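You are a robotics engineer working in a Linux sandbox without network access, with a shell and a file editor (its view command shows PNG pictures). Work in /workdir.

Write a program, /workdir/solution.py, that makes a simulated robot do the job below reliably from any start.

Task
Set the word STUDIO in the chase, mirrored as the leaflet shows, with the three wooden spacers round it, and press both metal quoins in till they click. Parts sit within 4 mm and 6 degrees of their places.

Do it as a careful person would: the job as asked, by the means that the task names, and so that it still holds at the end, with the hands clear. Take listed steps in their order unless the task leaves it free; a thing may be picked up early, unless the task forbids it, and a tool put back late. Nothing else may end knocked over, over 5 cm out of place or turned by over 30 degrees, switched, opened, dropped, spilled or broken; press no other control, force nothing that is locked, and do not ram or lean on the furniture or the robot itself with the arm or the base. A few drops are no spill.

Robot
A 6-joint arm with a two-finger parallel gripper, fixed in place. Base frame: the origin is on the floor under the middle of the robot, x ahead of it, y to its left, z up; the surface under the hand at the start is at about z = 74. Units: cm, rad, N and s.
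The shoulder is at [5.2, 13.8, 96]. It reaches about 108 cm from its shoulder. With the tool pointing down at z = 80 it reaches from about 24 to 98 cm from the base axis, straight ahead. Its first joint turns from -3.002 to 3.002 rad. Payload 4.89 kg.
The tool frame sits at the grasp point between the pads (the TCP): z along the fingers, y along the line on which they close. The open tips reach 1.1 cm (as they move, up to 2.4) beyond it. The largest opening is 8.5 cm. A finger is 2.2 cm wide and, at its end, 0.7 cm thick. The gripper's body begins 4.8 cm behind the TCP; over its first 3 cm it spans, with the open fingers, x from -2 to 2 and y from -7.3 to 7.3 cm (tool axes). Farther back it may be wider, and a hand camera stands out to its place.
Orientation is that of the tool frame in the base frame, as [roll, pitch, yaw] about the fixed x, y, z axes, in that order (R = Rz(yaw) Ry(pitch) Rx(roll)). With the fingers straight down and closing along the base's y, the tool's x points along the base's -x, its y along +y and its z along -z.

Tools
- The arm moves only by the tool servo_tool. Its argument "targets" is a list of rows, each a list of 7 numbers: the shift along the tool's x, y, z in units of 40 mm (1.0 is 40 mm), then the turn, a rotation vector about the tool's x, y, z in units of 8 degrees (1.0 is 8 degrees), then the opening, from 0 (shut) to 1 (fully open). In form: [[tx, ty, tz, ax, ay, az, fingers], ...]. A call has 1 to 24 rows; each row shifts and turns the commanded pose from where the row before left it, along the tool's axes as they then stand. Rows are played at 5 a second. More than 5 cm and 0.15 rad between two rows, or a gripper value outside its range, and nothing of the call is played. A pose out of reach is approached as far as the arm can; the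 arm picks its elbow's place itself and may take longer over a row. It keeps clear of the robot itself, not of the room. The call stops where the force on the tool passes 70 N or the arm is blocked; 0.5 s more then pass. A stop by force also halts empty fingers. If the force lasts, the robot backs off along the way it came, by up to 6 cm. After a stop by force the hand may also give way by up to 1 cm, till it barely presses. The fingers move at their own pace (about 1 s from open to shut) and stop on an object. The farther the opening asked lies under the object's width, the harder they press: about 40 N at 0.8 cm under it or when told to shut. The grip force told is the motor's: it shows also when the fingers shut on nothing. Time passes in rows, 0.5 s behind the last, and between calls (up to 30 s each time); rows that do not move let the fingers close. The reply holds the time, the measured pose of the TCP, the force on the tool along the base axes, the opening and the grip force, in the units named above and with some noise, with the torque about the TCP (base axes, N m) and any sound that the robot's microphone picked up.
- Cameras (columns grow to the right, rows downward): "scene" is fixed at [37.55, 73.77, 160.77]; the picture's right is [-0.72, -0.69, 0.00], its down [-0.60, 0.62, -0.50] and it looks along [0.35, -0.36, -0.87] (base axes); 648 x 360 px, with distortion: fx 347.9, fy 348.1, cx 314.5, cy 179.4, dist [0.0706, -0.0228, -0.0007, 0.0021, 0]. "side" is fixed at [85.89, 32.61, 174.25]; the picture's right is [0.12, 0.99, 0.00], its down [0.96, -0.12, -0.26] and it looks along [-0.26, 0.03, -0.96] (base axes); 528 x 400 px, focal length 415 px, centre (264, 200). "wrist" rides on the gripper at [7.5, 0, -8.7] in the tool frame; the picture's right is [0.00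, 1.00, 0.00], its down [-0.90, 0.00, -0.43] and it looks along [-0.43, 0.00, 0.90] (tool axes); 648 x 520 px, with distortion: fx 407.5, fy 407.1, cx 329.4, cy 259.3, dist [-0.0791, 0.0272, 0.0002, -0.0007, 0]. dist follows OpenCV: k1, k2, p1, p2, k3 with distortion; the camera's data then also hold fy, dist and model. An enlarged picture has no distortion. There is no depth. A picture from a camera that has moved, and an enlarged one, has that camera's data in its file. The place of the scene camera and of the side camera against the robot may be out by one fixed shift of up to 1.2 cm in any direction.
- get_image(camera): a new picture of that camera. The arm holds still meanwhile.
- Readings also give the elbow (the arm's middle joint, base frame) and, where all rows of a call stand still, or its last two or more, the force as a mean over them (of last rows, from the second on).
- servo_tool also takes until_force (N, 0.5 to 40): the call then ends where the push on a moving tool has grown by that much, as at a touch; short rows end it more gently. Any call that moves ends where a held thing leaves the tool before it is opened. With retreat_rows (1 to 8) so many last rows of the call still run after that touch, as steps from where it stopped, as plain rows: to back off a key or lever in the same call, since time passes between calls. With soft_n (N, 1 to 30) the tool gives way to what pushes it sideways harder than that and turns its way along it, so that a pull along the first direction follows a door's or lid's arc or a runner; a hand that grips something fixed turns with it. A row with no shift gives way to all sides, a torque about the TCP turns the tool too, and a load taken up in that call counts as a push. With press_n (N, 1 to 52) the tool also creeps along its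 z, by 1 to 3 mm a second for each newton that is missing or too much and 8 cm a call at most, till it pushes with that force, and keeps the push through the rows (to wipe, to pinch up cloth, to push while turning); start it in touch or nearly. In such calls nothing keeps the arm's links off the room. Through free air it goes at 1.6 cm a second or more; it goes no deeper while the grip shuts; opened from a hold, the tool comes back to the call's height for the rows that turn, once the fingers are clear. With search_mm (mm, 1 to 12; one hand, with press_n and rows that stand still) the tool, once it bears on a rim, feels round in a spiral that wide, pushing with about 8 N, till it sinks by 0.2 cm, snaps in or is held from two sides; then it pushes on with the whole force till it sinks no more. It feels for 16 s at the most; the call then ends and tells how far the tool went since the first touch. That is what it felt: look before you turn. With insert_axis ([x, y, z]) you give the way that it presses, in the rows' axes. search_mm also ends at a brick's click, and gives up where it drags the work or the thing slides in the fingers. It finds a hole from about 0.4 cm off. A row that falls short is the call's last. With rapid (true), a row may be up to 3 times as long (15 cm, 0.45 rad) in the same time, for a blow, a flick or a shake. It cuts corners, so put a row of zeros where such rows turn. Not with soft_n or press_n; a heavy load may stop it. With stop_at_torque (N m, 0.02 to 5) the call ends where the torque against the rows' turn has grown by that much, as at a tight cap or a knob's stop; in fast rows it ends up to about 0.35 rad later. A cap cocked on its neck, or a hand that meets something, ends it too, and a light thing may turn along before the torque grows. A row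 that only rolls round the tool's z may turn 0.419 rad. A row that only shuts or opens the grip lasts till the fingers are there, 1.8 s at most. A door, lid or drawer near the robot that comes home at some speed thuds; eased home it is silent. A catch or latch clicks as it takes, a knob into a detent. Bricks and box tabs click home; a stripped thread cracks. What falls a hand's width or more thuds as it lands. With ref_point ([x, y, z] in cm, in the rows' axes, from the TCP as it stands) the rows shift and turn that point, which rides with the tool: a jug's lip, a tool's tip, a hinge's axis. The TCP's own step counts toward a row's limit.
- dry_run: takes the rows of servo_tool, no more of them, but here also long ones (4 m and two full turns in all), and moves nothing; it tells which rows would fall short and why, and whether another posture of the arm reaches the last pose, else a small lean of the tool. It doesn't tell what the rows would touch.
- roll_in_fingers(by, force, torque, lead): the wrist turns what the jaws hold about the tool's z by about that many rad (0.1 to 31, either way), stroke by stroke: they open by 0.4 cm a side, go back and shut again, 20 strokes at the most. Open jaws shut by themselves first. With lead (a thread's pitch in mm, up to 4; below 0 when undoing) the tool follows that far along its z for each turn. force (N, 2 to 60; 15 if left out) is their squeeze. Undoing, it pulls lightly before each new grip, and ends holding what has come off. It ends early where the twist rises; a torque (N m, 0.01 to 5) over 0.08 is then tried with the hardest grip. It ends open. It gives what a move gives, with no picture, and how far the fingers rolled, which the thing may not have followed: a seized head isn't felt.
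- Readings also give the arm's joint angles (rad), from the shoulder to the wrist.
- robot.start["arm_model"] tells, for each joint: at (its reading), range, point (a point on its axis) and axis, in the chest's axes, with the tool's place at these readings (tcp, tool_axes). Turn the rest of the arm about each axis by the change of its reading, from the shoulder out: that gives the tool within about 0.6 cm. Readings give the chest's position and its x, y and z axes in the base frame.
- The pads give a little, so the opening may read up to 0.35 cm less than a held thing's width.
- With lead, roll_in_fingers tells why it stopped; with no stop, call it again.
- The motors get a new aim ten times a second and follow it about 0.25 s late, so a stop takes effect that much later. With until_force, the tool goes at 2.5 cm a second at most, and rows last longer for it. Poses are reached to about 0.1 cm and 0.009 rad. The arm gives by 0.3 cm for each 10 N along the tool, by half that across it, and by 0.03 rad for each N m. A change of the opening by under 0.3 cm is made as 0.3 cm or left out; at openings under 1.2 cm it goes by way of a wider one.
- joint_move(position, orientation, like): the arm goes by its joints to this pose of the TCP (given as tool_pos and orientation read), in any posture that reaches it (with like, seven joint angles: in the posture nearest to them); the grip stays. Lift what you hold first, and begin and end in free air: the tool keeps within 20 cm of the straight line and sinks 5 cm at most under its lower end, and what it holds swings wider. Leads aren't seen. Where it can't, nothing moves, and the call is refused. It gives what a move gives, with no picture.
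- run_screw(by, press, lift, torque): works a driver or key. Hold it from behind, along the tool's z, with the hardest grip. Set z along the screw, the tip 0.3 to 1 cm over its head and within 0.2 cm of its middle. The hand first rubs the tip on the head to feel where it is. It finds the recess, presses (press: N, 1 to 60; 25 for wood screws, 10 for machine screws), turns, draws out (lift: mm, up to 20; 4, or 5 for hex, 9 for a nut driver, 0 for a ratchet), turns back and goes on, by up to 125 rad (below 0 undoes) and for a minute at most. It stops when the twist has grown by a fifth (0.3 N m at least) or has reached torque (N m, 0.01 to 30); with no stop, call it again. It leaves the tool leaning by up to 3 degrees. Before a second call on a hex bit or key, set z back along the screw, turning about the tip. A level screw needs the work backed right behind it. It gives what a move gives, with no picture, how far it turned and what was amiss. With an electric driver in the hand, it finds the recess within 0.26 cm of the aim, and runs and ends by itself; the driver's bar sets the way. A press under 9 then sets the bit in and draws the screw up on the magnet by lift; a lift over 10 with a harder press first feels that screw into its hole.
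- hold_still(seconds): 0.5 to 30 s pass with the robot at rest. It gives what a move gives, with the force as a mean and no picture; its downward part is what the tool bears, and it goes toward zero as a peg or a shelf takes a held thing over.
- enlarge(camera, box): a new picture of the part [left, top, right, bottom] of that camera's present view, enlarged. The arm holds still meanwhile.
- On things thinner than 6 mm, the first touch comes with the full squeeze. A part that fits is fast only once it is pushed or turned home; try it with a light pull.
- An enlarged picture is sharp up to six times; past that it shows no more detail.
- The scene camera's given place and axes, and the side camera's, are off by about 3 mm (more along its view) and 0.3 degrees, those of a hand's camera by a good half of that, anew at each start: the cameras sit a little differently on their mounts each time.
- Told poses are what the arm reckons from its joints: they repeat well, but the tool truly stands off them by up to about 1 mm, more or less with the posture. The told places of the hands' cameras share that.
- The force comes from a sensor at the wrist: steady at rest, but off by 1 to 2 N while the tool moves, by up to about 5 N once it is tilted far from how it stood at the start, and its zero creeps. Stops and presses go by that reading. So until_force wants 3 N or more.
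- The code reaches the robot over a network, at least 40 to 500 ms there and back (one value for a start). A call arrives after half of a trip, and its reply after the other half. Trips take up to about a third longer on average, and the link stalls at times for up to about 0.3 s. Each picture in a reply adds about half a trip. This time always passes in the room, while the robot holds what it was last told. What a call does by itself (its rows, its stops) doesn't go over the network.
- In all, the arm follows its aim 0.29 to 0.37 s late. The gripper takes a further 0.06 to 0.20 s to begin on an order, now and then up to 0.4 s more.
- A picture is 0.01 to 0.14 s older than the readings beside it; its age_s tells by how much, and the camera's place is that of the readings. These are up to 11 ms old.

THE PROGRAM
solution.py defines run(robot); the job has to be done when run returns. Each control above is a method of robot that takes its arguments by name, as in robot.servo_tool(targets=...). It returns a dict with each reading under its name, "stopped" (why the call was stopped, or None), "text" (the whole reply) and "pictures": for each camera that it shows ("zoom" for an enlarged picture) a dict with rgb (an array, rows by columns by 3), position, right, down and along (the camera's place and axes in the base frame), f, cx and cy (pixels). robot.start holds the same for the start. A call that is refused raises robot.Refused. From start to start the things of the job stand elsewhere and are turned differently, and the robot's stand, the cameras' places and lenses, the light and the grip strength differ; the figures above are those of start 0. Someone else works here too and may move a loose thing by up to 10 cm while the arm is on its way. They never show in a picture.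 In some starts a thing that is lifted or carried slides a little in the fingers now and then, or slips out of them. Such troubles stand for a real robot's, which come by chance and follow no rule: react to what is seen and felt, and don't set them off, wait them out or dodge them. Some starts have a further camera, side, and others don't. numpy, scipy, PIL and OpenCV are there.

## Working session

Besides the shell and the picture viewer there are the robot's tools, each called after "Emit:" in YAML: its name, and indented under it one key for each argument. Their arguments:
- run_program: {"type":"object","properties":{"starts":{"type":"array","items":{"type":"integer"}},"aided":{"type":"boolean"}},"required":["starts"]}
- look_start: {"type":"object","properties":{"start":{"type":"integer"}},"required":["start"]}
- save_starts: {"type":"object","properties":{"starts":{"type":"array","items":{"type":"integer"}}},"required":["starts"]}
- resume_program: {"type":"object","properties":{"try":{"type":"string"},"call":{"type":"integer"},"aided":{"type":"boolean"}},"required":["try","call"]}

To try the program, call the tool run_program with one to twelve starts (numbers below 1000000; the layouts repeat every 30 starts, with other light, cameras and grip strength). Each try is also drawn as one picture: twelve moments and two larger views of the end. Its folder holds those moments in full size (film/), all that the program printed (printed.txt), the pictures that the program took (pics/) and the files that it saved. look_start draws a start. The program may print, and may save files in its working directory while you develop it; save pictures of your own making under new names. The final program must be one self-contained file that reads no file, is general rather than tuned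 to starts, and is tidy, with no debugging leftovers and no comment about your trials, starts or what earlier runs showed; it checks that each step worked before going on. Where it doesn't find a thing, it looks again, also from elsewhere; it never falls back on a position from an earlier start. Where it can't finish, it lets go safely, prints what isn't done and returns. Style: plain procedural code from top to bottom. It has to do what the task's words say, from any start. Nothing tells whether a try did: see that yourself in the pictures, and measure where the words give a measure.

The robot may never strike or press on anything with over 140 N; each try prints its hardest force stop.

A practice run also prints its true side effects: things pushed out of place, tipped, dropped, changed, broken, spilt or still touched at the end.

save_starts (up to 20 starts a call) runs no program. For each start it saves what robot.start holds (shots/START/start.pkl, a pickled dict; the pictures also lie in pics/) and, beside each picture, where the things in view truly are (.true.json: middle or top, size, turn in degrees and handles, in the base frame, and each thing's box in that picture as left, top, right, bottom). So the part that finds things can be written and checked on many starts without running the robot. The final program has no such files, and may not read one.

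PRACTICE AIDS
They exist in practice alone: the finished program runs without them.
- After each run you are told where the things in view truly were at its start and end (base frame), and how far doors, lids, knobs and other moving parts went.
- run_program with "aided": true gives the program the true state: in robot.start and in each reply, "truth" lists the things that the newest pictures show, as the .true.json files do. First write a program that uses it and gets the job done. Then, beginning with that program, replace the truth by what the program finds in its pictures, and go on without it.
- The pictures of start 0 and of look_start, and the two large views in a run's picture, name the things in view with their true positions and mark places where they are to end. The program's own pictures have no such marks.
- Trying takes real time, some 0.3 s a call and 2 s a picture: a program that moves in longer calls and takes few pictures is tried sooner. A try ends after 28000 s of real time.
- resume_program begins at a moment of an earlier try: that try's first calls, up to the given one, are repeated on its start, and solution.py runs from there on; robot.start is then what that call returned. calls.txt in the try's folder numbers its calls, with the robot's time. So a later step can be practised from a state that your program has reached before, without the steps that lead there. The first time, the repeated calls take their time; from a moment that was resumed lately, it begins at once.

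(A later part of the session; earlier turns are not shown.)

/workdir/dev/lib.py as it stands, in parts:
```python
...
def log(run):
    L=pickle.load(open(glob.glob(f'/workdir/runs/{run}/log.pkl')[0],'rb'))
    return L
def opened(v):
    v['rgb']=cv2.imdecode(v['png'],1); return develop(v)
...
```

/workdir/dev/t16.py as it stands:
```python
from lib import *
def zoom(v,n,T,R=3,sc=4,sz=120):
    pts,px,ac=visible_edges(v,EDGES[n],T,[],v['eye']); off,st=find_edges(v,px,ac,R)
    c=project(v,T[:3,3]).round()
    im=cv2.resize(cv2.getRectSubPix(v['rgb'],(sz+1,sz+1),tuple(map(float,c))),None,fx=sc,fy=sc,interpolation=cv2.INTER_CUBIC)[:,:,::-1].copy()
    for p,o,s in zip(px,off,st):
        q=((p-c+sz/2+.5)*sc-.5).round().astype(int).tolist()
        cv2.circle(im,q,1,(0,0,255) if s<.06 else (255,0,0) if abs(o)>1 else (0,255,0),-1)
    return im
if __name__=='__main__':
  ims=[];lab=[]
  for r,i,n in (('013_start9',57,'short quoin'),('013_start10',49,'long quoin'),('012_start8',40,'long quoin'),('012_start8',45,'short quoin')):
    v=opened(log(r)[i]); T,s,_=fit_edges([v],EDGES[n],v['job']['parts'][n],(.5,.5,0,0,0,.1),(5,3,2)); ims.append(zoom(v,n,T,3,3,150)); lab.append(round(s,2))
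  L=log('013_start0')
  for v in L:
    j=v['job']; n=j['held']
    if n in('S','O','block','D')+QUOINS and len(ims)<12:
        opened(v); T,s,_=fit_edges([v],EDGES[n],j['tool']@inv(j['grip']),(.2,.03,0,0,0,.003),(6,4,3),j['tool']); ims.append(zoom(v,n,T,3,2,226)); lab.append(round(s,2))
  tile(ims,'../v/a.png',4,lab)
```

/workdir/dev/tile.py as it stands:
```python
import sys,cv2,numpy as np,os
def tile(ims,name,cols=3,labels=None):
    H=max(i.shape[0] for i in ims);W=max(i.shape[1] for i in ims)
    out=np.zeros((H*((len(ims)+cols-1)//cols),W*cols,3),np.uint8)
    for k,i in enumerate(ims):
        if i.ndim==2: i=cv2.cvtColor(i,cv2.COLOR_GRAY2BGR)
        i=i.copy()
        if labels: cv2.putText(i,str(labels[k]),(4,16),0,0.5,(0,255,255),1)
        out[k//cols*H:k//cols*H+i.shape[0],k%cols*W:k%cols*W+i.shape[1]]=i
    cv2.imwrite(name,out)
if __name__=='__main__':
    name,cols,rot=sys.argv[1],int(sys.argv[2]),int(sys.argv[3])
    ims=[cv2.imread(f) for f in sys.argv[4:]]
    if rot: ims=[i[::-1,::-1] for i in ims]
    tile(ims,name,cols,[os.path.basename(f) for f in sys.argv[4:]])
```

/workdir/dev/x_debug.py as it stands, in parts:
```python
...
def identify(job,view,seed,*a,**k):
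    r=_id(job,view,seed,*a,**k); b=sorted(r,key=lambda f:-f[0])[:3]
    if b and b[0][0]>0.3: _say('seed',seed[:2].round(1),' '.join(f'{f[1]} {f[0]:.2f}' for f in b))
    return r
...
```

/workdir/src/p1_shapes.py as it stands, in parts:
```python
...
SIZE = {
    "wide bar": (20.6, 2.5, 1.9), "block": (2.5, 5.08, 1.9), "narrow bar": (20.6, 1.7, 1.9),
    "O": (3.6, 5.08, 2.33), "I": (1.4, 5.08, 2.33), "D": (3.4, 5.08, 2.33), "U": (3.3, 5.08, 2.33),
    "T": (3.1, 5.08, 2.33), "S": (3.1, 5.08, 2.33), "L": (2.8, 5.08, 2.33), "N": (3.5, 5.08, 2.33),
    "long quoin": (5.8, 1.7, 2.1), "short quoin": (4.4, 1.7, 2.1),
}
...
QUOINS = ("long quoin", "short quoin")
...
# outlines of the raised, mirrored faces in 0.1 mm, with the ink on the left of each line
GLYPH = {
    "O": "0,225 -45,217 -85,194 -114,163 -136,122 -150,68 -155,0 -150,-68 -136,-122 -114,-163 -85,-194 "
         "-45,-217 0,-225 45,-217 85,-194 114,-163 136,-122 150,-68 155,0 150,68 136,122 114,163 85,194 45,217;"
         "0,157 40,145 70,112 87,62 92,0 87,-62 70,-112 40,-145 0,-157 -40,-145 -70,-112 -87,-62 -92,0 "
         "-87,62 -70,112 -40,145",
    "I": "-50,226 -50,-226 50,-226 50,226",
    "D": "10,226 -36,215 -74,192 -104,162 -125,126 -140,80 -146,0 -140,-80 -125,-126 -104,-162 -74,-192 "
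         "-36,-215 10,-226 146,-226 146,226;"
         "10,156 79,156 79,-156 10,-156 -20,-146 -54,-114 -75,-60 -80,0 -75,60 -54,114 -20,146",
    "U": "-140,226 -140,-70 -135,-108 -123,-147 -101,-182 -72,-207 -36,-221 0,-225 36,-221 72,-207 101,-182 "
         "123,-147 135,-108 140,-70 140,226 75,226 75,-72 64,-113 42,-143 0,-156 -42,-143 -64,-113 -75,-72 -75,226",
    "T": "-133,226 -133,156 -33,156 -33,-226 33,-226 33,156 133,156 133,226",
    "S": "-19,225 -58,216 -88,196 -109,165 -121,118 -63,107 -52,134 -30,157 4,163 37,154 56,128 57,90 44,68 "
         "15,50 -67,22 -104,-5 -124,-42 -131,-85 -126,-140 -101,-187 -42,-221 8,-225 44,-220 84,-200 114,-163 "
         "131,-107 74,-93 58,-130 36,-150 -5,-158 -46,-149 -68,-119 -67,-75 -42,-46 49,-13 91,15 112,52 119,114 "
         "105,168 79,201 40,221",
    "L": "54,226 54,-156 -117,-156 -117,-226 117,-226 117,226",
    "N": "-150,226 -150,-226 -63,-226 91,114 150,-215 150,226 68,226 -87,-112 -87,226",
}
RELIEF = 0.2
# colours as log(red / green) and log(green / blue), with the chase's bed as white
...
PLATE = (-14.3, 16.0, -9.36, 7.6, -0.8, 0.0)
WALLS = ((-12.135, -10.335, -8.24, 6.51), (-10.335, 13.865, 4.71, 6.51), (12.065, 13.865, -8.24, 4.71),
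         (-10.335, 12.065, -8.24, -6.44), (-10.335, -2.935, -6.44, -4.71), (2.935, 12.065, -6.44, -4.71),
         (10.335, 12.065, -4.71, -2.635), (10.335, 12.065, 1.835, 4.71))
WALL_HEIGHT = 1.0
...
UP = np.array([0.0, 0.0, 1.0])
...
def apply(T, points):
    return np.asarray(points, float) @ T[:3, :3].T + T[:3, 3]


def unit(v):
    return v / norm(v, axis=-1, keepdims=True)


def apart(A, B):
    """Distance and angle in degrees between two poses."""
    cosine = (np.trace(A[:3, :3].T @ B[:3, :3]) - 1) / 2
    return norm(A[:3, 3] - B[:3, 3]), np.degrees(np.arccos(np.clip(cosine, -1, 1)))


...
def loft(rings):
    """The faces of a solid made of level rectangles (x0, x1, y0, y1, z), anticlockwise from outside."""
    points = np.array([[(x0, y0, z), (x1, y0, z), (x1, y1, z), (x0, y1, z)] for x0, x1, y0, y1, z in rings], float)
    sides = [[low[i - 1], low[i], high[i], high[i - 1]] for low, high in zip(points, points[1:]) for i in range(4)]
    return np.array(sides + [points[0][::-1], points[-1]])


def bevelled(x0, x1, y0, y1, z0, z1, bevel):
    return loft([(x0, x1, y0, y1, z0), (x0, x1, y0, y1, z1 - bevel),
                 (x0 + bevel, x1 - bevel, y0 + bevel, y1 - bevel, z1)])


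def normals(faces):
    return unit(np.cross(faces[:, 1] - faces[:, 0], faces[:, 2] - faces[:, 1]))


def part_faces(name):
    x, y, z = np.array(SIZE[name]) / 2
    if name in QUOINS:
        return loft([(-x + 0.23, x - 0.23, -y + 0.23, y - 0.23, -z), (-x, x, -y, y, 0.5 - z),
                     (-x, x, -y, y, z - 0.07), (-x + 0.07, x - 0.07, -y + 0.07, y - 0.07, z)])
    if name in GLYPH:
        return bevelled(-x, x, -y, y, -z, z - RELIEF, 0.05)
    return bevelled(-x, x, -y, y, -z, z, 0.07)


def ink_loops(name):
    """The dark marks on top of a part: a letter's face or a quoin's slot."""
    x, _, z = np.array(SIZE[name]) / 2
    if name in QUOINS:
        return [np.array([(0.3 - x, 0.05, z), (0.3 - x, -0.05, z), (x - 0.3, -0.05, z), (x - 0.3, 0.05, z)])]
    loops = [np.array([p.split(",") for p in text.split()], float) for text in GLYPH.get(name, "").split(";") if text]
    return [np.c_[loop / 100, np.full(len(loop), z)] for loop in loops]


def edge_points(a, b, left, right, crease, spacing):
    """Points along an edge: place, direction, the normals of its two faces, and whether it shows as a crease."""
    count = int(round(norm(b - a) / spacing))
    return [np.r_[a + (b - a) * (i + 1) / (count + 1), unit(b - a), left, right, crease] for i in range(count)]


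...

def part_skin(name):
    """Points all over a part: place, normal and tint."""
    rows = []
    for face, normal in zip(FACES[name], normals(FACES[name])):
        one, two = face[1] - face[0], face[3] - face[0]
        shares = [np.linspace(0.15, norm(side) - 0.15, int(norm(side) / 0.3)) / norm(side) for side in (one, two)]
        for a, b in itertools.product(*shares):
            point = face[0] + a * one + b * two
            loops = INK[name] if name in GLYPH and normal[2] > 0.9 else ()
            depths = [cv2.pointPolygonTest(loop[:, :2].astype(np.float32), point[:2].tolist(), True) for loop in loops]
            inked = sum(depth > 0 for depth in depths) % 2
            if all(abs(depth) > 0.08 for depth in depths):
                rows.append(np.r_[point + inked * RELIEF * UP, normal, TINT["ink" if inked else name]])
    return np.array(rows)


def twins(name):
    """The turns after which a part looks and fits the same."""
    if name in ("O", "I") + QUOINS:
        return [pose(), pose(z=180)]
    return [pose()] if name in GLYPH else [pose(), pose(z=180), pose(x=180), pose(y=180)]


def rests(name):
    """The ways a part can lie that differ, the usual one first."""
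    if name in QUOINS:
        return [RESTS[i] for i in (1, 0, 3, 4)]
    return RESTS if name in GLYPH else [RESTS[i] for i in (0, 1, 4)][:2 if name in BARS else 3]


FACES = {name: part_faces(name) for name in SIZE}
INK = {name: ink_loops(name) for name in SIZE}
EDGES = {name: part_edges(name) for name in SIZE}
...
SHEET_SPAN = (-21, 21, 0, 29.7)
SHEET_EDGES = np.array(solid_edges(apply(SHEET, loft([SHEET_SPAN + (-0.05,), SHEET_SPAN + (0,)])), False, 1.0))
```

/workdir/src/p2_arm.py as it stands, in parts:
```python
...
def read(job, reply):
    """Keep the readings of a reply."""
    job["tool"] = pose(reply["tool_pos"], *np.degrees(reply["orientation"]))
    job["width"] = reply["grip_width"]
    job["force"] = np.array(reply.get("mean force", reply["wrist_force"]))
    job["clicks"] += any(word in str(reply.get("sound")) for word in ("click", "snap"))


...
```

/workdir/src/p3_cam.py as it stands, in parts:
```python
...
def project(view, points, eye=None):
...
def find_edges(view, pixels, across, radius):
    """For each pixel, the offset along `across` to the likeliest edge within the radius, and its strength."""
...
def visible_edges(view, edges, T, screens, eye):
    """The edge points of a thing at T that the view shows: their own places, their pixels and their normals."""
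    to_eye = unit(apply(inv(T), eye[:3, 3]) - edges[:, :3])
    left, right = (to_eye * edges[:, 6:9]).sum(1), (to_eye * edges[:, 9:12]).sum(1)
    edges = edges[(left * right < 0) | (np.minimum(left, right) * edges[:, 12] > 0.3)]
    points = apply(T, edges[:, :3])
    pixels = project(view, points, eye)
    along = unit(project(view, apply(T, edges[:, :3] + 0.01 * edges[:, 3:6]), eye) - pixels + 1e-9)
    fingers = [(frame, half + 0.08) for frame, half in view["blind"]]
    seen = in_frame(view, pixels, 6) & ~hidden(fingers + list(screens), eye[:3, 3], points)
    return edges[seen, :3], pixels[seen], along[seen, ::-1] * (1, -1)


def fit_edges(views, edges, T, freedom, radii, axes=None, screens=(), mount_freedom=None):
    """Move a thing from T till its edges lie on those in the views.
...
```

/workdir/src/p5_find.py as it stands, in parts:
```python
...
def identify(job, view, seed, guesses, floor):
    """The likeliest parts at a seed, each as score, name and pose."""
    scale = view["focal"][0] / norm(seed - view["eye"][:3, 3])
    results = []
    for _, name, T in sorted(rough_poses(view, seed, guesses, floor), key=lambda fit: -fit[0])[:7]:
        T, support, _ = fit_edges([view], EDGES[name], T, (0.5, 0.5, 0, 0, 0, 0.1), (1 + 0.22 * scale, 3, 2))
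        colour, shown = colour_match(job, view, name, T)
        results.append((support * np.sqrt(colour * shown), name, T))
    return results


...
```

View /workdir/v/a.png

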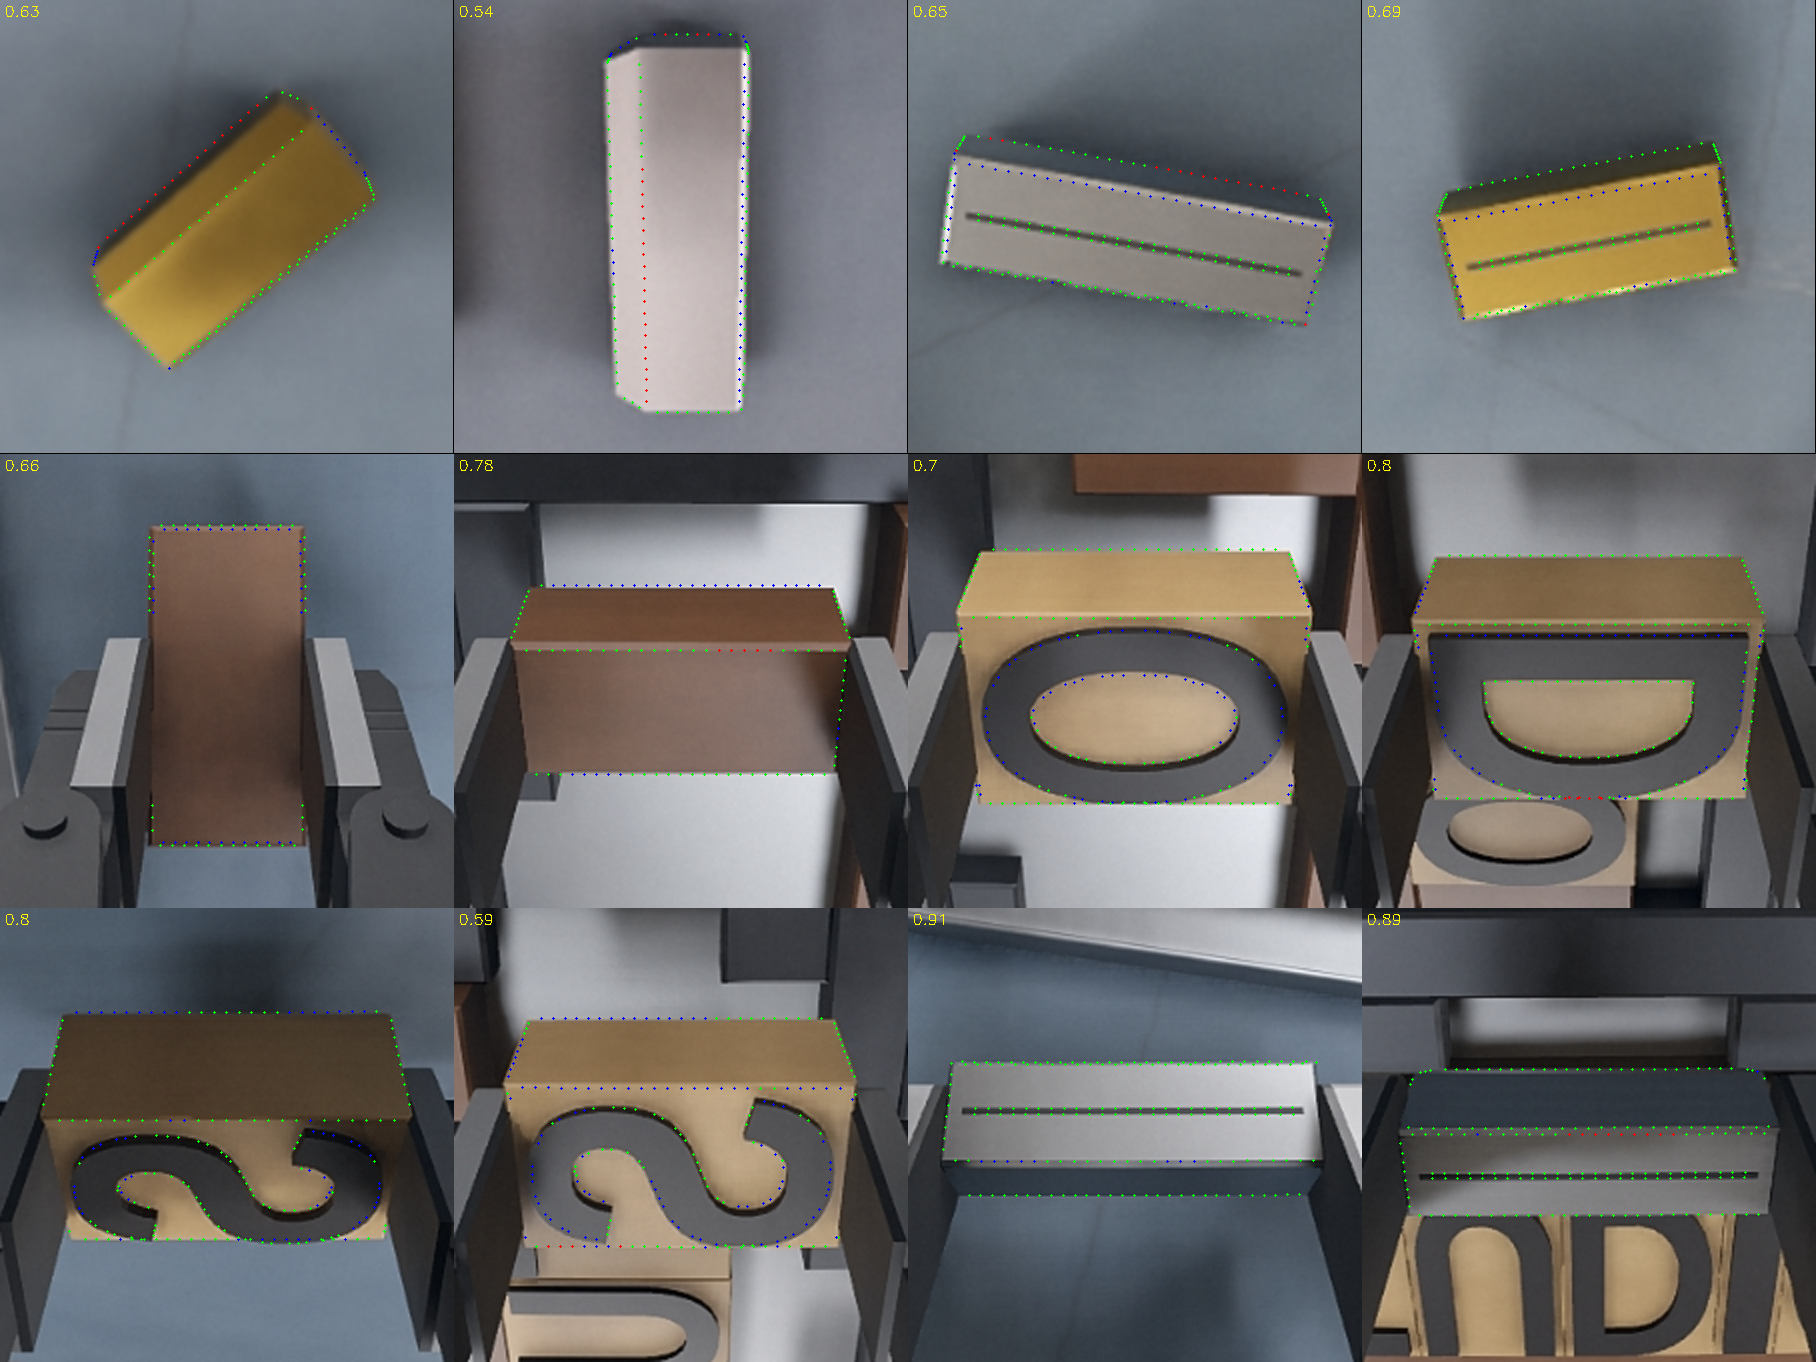

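```bash
cd /workdir && python3 - <<'E'
p='src/p1_shapes.py'; s=open(p).read()
a=s.index('def bevelled'); b=s.index('def normals'); s=s[:a]+s[b:]
a=s.index('def part_faces'); b=s.index('def ink_loops')
s=s[:a]+'''def part_faces(name):
    """A part's body, a hair smaller for its eased edges; a quoin tapers at its foot."""
    x, y, z = np.array(SIZE[name]) / 2 - 0.02
    if name in QUOINS:
        return loft([(0.23 - x, x - 0.23, 0.23 - y, y - 0.23, -z), (-x, x, -y, y, 0.5 - z), (-x, x, -y, y, z)])
    return loft([(-x, x, -y, y, -z), (-x, x, -y, y, z - RELIEF * (name in GLYPH))])


'''+s[b:]
a=s.index('def edge_points'); b=s.index('def part_skin')
s=s[:a]+'''def edge_points(a, b, left, right, facing, spacing=0.2):
    """Points along an edge: place, direction, the normals of its two faces, and how squarely
    both have to face the eye for the edge to show within the outline."""
    count = int(round(norm(b - a) / spacing))
    return [np.r_[a + (b - a) * (i + 1) / (count + 1), unit(b - a), left, right, facing] for i in range(count)]


def solid_edges(faces, spacing):
    rows, met = [], {}
    for face, normal in zip(faces, normals(faces)):
        for a, b in zip(face, np.roll(face, -1, 0)):
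            met[(*a, *b)] = normal
            if (*b, *a) in met:
                rows += edge_points(a, b, normal, met[(*b, *a)], 0, spacing)
    return rows


def part_edges(name):
    rows = solid_edges(FACES[name], 0.2)
    for loop in INK[name]:
        for a, b in zip(loop, np.roll(loop, -1, 0)):
            if name in QUOINS:
                rows += edge_points(a, b, UP, UP, 0.45)
            else:
                side = unit(np.cross(b - a, UP))
                rows += edge_points(a, b, UP, side, 1) + edge_points(a - RELIEF * UP, b - RELIEF * UP, -UP, side, 1)
    return np.array(rows)


def chase_edges():
    rows = [row for row in solid_edges(loft([PLATE[:5], PLATE[:4] + (0,)]), 0.4) if row[2] > -0.1]
    for wall in WALLS:
        rings = [(*wall, 0), (*wall, WALL_HEIGHT - 0.09), (*np.add(wall, (0.09, -0.09) * 2), WALL_HEIGHT)]
        rows += [row for row in solid_edges(loft(rings), 0.4) if row[2] > 0.8]
    return np.array(rows)


'''+s[b:]
s=s.replace("SHEET_SPAN + (0,)])), False, 1.0))","SHEET_SPAN + (0,)])), 1.0))")
open(p,'w').write(s)
p='src/p3_cam.py'; s=open(p).read()
s=s.replace("(np.minimum(left, right) * edges[:, 12] > 0.3)","(np.minimum(left, right) > edges[:, 12])")
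open(p,'w').write(s)
p='src/p5_find.py'; s=open(p).read()
s=s.replace('''        T, support, _ = fit_edges([view], EDGES[name], T, (0.5, 0.5, 0, 0, 0, 0.1), (1 + 0.22 * scale, 3, 2))''','''        T, support, _ = fit_edges([view], EDGES[name], T, (0.5, 0.5, 0, 0, 0, 0.1), 1.2 + scale * np.array([0.22, 0.12, 0.06]))''')
open(p,'w').write(s)
p='src/p2_arm.py'; s=open(p).read()
s=s.replace('reply.get("sound")','reply.get("heard")')
open(p,'w').write(s)
E
cd dev; cat > t17.py <<'E'
from lib import *
import collections
V=collections.defaultdict(list)
for d in sorted(glob.glob('../runs/013*')):
    L=log(d.split('/')[-1])
    for a,b in zip(L,L[1:]):
        n=b['job']['held']
        if n in GLYPH and a['tag'].endswith('locate'): V[n].append((opened(a),a['job']['parts'][n]))
for n in 'OIDUTS':
    loops=[l.copy() for l in INK[n]]
    for it in range(3):
        INK[n]=loops; E=part_edges(n); body=np.array(solid_edges(FACES[n],.2))
        segs=[(li,k,(k+1)%len(l)) for li,l in enumerate(loops) for k in range(len(l))]
        base=np.cumsum([0]+[len(l) for l in loops]); A=[];B=[]; sup=[]
        for v,T in V[n]:
            T,s,_=fit_edges([v],E,T,(.5,.5,0,0,0,.1),(6,4,3,2.4)); sup.append(s)
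            T,s,_=fit_edges([v],body,T,(.1,.1,.1,0,0,.01),(3,2.4))
            for li,i,j in segs:
                a,b=loops[li][i],loops[li][j]; side=unit(np.cross(b-a,UP))
                e=np.array(edge_points(a,b,UP,side,1,.1)+edge_points(a-RELIEF*UP,b-RELIEF*UP,-UP,side,1,.1))
                pts,px,ac=visible_edges(v,e,T,[],v['eye'])
                if not len(pts): continue
                off,st=find_edges(v,px,ac,2.5)
                g=((project(v,apply(T,pts+.01*side))-px)*ac).sum(1)/.01
                for p,o,q in zip(pts,off/g,st):
                    if q<.08: continue
                    t=norm((p-a)[:2])/norm(b-a); r=np.zeros((base[-1],2)); r[base[li]+i]=(1-t)*side[:2]; r[base[li]+j]=t*side[:2]; A.append(r.ravel()); B.append(o)
        A=np.array(A);B=np.array(B)
        x=np.linalg.solve(A.T@A+3*np.eye(A.shape[1]),A.T@B).reshape(-1,2)
        for li,l in enumerate(loops): l[:,:2]+=x[base[li]:base[li+1]]
        print(n,it,len(sup),np.round([np.mean(sup),min(sup),abs(x).max()],3))
    print(';'.join(' '.join(f'{round(p[0]*100)},{round(p[1]*100)}' for p in l) for l in loops))
E
python3 t17.py
```

```text
O 0 10 [0.692 0.543 0.045]
O 1 10 [0.803 0.657 0.004]
O 2 10 [0.807 0.662 0.002]
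0,228 -47,221 -87,198 -117,165 -138,122 -152,68 -157,0 -153,-68 -139,-123 -117,-165 -88,-198 -47,-221 0,-228 47,-221 88,-199 118,-165 139,-124 154,-69 159,0 154,69 139,122 117,165 88,198 47,221;-1,159 42,147 72,113 89,63 95,0 89,-63 72,-114 41,-147 1,-159 -41,-147 -72,-113 -89,-63 -94,0 -88,62 -70,113 -40,147
I 0 11 [0.771 0.533 0.023]
I 1 11 [0.787 0.532 0.007]
I 2 11 [0.784 0.533 0.006]
-49,228 -51,-227 47,-227 48,229
D 0 10 [0.683 0.404 0.037]
D 1 10 [0.72  0.401 0.016]
D 2 10 [0.722 0.403 0.009]
11,227 -39,216 -75,196 -107,163 -128,129 -142,80 -147,0 -141,-79 -125,-127 -106,-163 -75,-195 -37,-217 9,-226 148,-227 150,227;12,154 81,157 80,-155 13,-155 -22,-144 -52,-115 -73,-59 -80,0 -76,61 -57,113 -20,144
U 0 10 [0.74  0.368 0.04 ]
U 1 10 [0.798 0.388 0.012]
U 2 10 [0.802 0.39  0.007]
-142,227 -142,-71 -138,-108 -125,-148 -103,-184 -73,-210 -37,-223 0,-226 37,-224 74,-211 106,-185 127,-150 138,-109 142,-70 143,226 77,227 75,-73 66,-113 41,-147 0,-157 -42,-145 -64,-114 -76,-72 -76,227
T 0 9 [0.819 0.704 0.025]
T 1 9 [0.836 0.724 0.003]
T 2 9 [0.836 0.726 0.001]
-131,228 -131,158 -30,156 -31,-226 32,-226 34,155 135,158 135,228
S 0 11 [0.722 0.292 0.055]
S 1 11 [0.805 0.323 0.016]
S 2 11 [0.813 0.33  0.01 ]
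-19,228 -60,220 -91,199 -113,167 -126,118 -66,106 -54,136 -32,160 4,164 38,156 57,128 56,91 43,68 15,53 -68,25 -107,-3 -128,-40 -135,-85 -130,-143 -104,-195 -47,-225 8,-227 45,-222 85,-203 116,-164 133,-107 74,-94 60,-130 36,-153 -4,-162 -49,-153 -73,-121 -71,-75 -43,-45 53,-12 91,13 115,54 121,114 108,169 81,203 40,222
```

```bash
cd /workdir && python3 - <<'E'
p='src/p1_shapes.py'; s=open(p).read()
a=s.index('GLYPH = {'); b=s.index('RELIEF = ')
s=s[:a]+'''GLYPH = {
    "O": "0,228 -47,221 -88,198 -117,165 -139,123 -153,68 -158,0 -153,-68 -139,-123 -117,-165 -88,-198 "
         "-47,-221 0,-228 47,-221 88,-198 117,-165 139,-123 153,-68 158,0 153,68 139,123 117,165 88,198 47,221;"
         "0,159 41,147 72,113 89,63 94,0 89,-63 72,-113 41,-147 0,-159 -41,-147 -72,-113 -89,-63 -94,0 "
         "-89,63 -72,113 -41,147",
    "I": "-49,227 -49,-227 49,-227 49,227",
    "D": "10,227 -38,217 -75,196 -107,163 -127,128 -142,80 -148,0 -142,-80 -127,-128 -107,-163 -75,-196 "
         "-38,-217 10,-227 149,-227 149,227;"
         "12,156 81,156 81,-156 12,-156 -21,-144 -54,-114 -75,-60 -80,0 -75,60 -54,114 -21,144",
    "U": "-142,227 -142,-70 -138,-108 -126,-149 -104,-184 -74,-210 -37,-224 0,-227 37,-224 74,-210 104,-184 "
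         "126,-149 138,-108 142,-70 142,227 76,227 76,-72 65,-113 42,-146 0,-157 -42,-146 -65,-113 -76,-72 -76,227",
    "T": "-133,227 -133,157 -32,157 -32,-227 32,-227 32,157 133,157 133,227",
    "S": "-19,228 -60,220 -91,199 -113,167 -126,118 -66,106 -54,136 -32,160 4,164 38,156 57,128 56,91 43,68 "
         "15,53 -68,25 -107,-3 -128,-40 -135,-85 -130,-143 -104,-195 -47,-225 8,-227 45,-222 85,-203 116,-164 "
         "133,-107 74,-94 60,-130 36,-153 -4,-162 -49,-153 -73,-121 -71,-75 -43,-45 53,-12 91,13 115,54 121,114 "
         "108,169 81,203 40,222",
    "L": "54,227 54,-157 -117,-157 -117,-227 117,-227 117,227",
    "N": "-150,227 -150,-227 -63,-227 91,114 150,-215 150,227 68,227 -87,-112 -87,227",
}
'''+s[b:]
open(p,'w').write(s)
E
cd dev; cat > bench.py <<'E'
from lib import *
from t16 import zoom
import collections
R=collections.defaultdict(list); bad=[]
for d in sorted(glob.glob(f'../runs/{sys.argv[1]}*')):
    L=log(d.split('/')[-1])
    for i,(a,b) in enumerate(zip(L,L[1:])):
        n=b['job']['held']; job=a['job']
        if not(n and a['tag'].endswith('locate')): continue
        v=opened(a); T0=job['parts'][n]
        G=[(m,r) for m in SIZE if m not in job['done'] for r in rests(m)[:None if m==n else 1]]
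        F=sorted(identify(job,v,np.r_[T0[:2,3],job['table']+1.4],G,job['table']),key=lambda f:-f[0])
        ok=[f[1]==n and min(apart(f[2]@t,T0)[1] for t in twins(n))<15 for f in F]
        g=max([f[0] for f,o in zip(F,ok) if o]+[0]); w=max([f[0] for f,o in zip(F,ok) if not o]+[0])
        R[n].append((g,g-w))
        if g<.55 or g-w<.05: bad.append((zoom(v,F[0][1],F[0][2],2.4,2,160),f"{d[-7:]} {i} {n} {g:.2f} {w:.2f}"))
for n,l in R.items(): l=np.array(l); print(n,len(l),'score',l[:,0].min().round(2),l[:,0].mean().round(2),'margin',l[:,1].min().round(2),l[:,1].mean().round(2))
if bad: tile([b[0] for b in bad[:20]],'../v/a.png',5,[b[1] for b in bad[:20]])
E
python3 bench.py 013
```

```text
wide bar 10 score 0.85 0.93 margin 0.23 0.31
block 12 score 0.73 0.85 margin 0.19 0.4
O 10 score 0.71 0.82 margin 0.21 0.24
I 11 score 0.73 0.79 margin 0.22 0.41
D 10 score 0.76 0.82 margin 0.21 0.25
U 10 score 0.78 0.83 margin 0.23 0.28
T 9 score 0.74 0.83 margin 0.16 0.19
S 11 score 0.8 0.83 margin 0.15 0.23
narrow bar 8 score 0.68 0.91 margin -0.05 0.26
long quoin 23 score 0.0 0.73 margin -0.68 0.18
short quoin 14 score 0.6 0.74 margin 0.09 0.25
```

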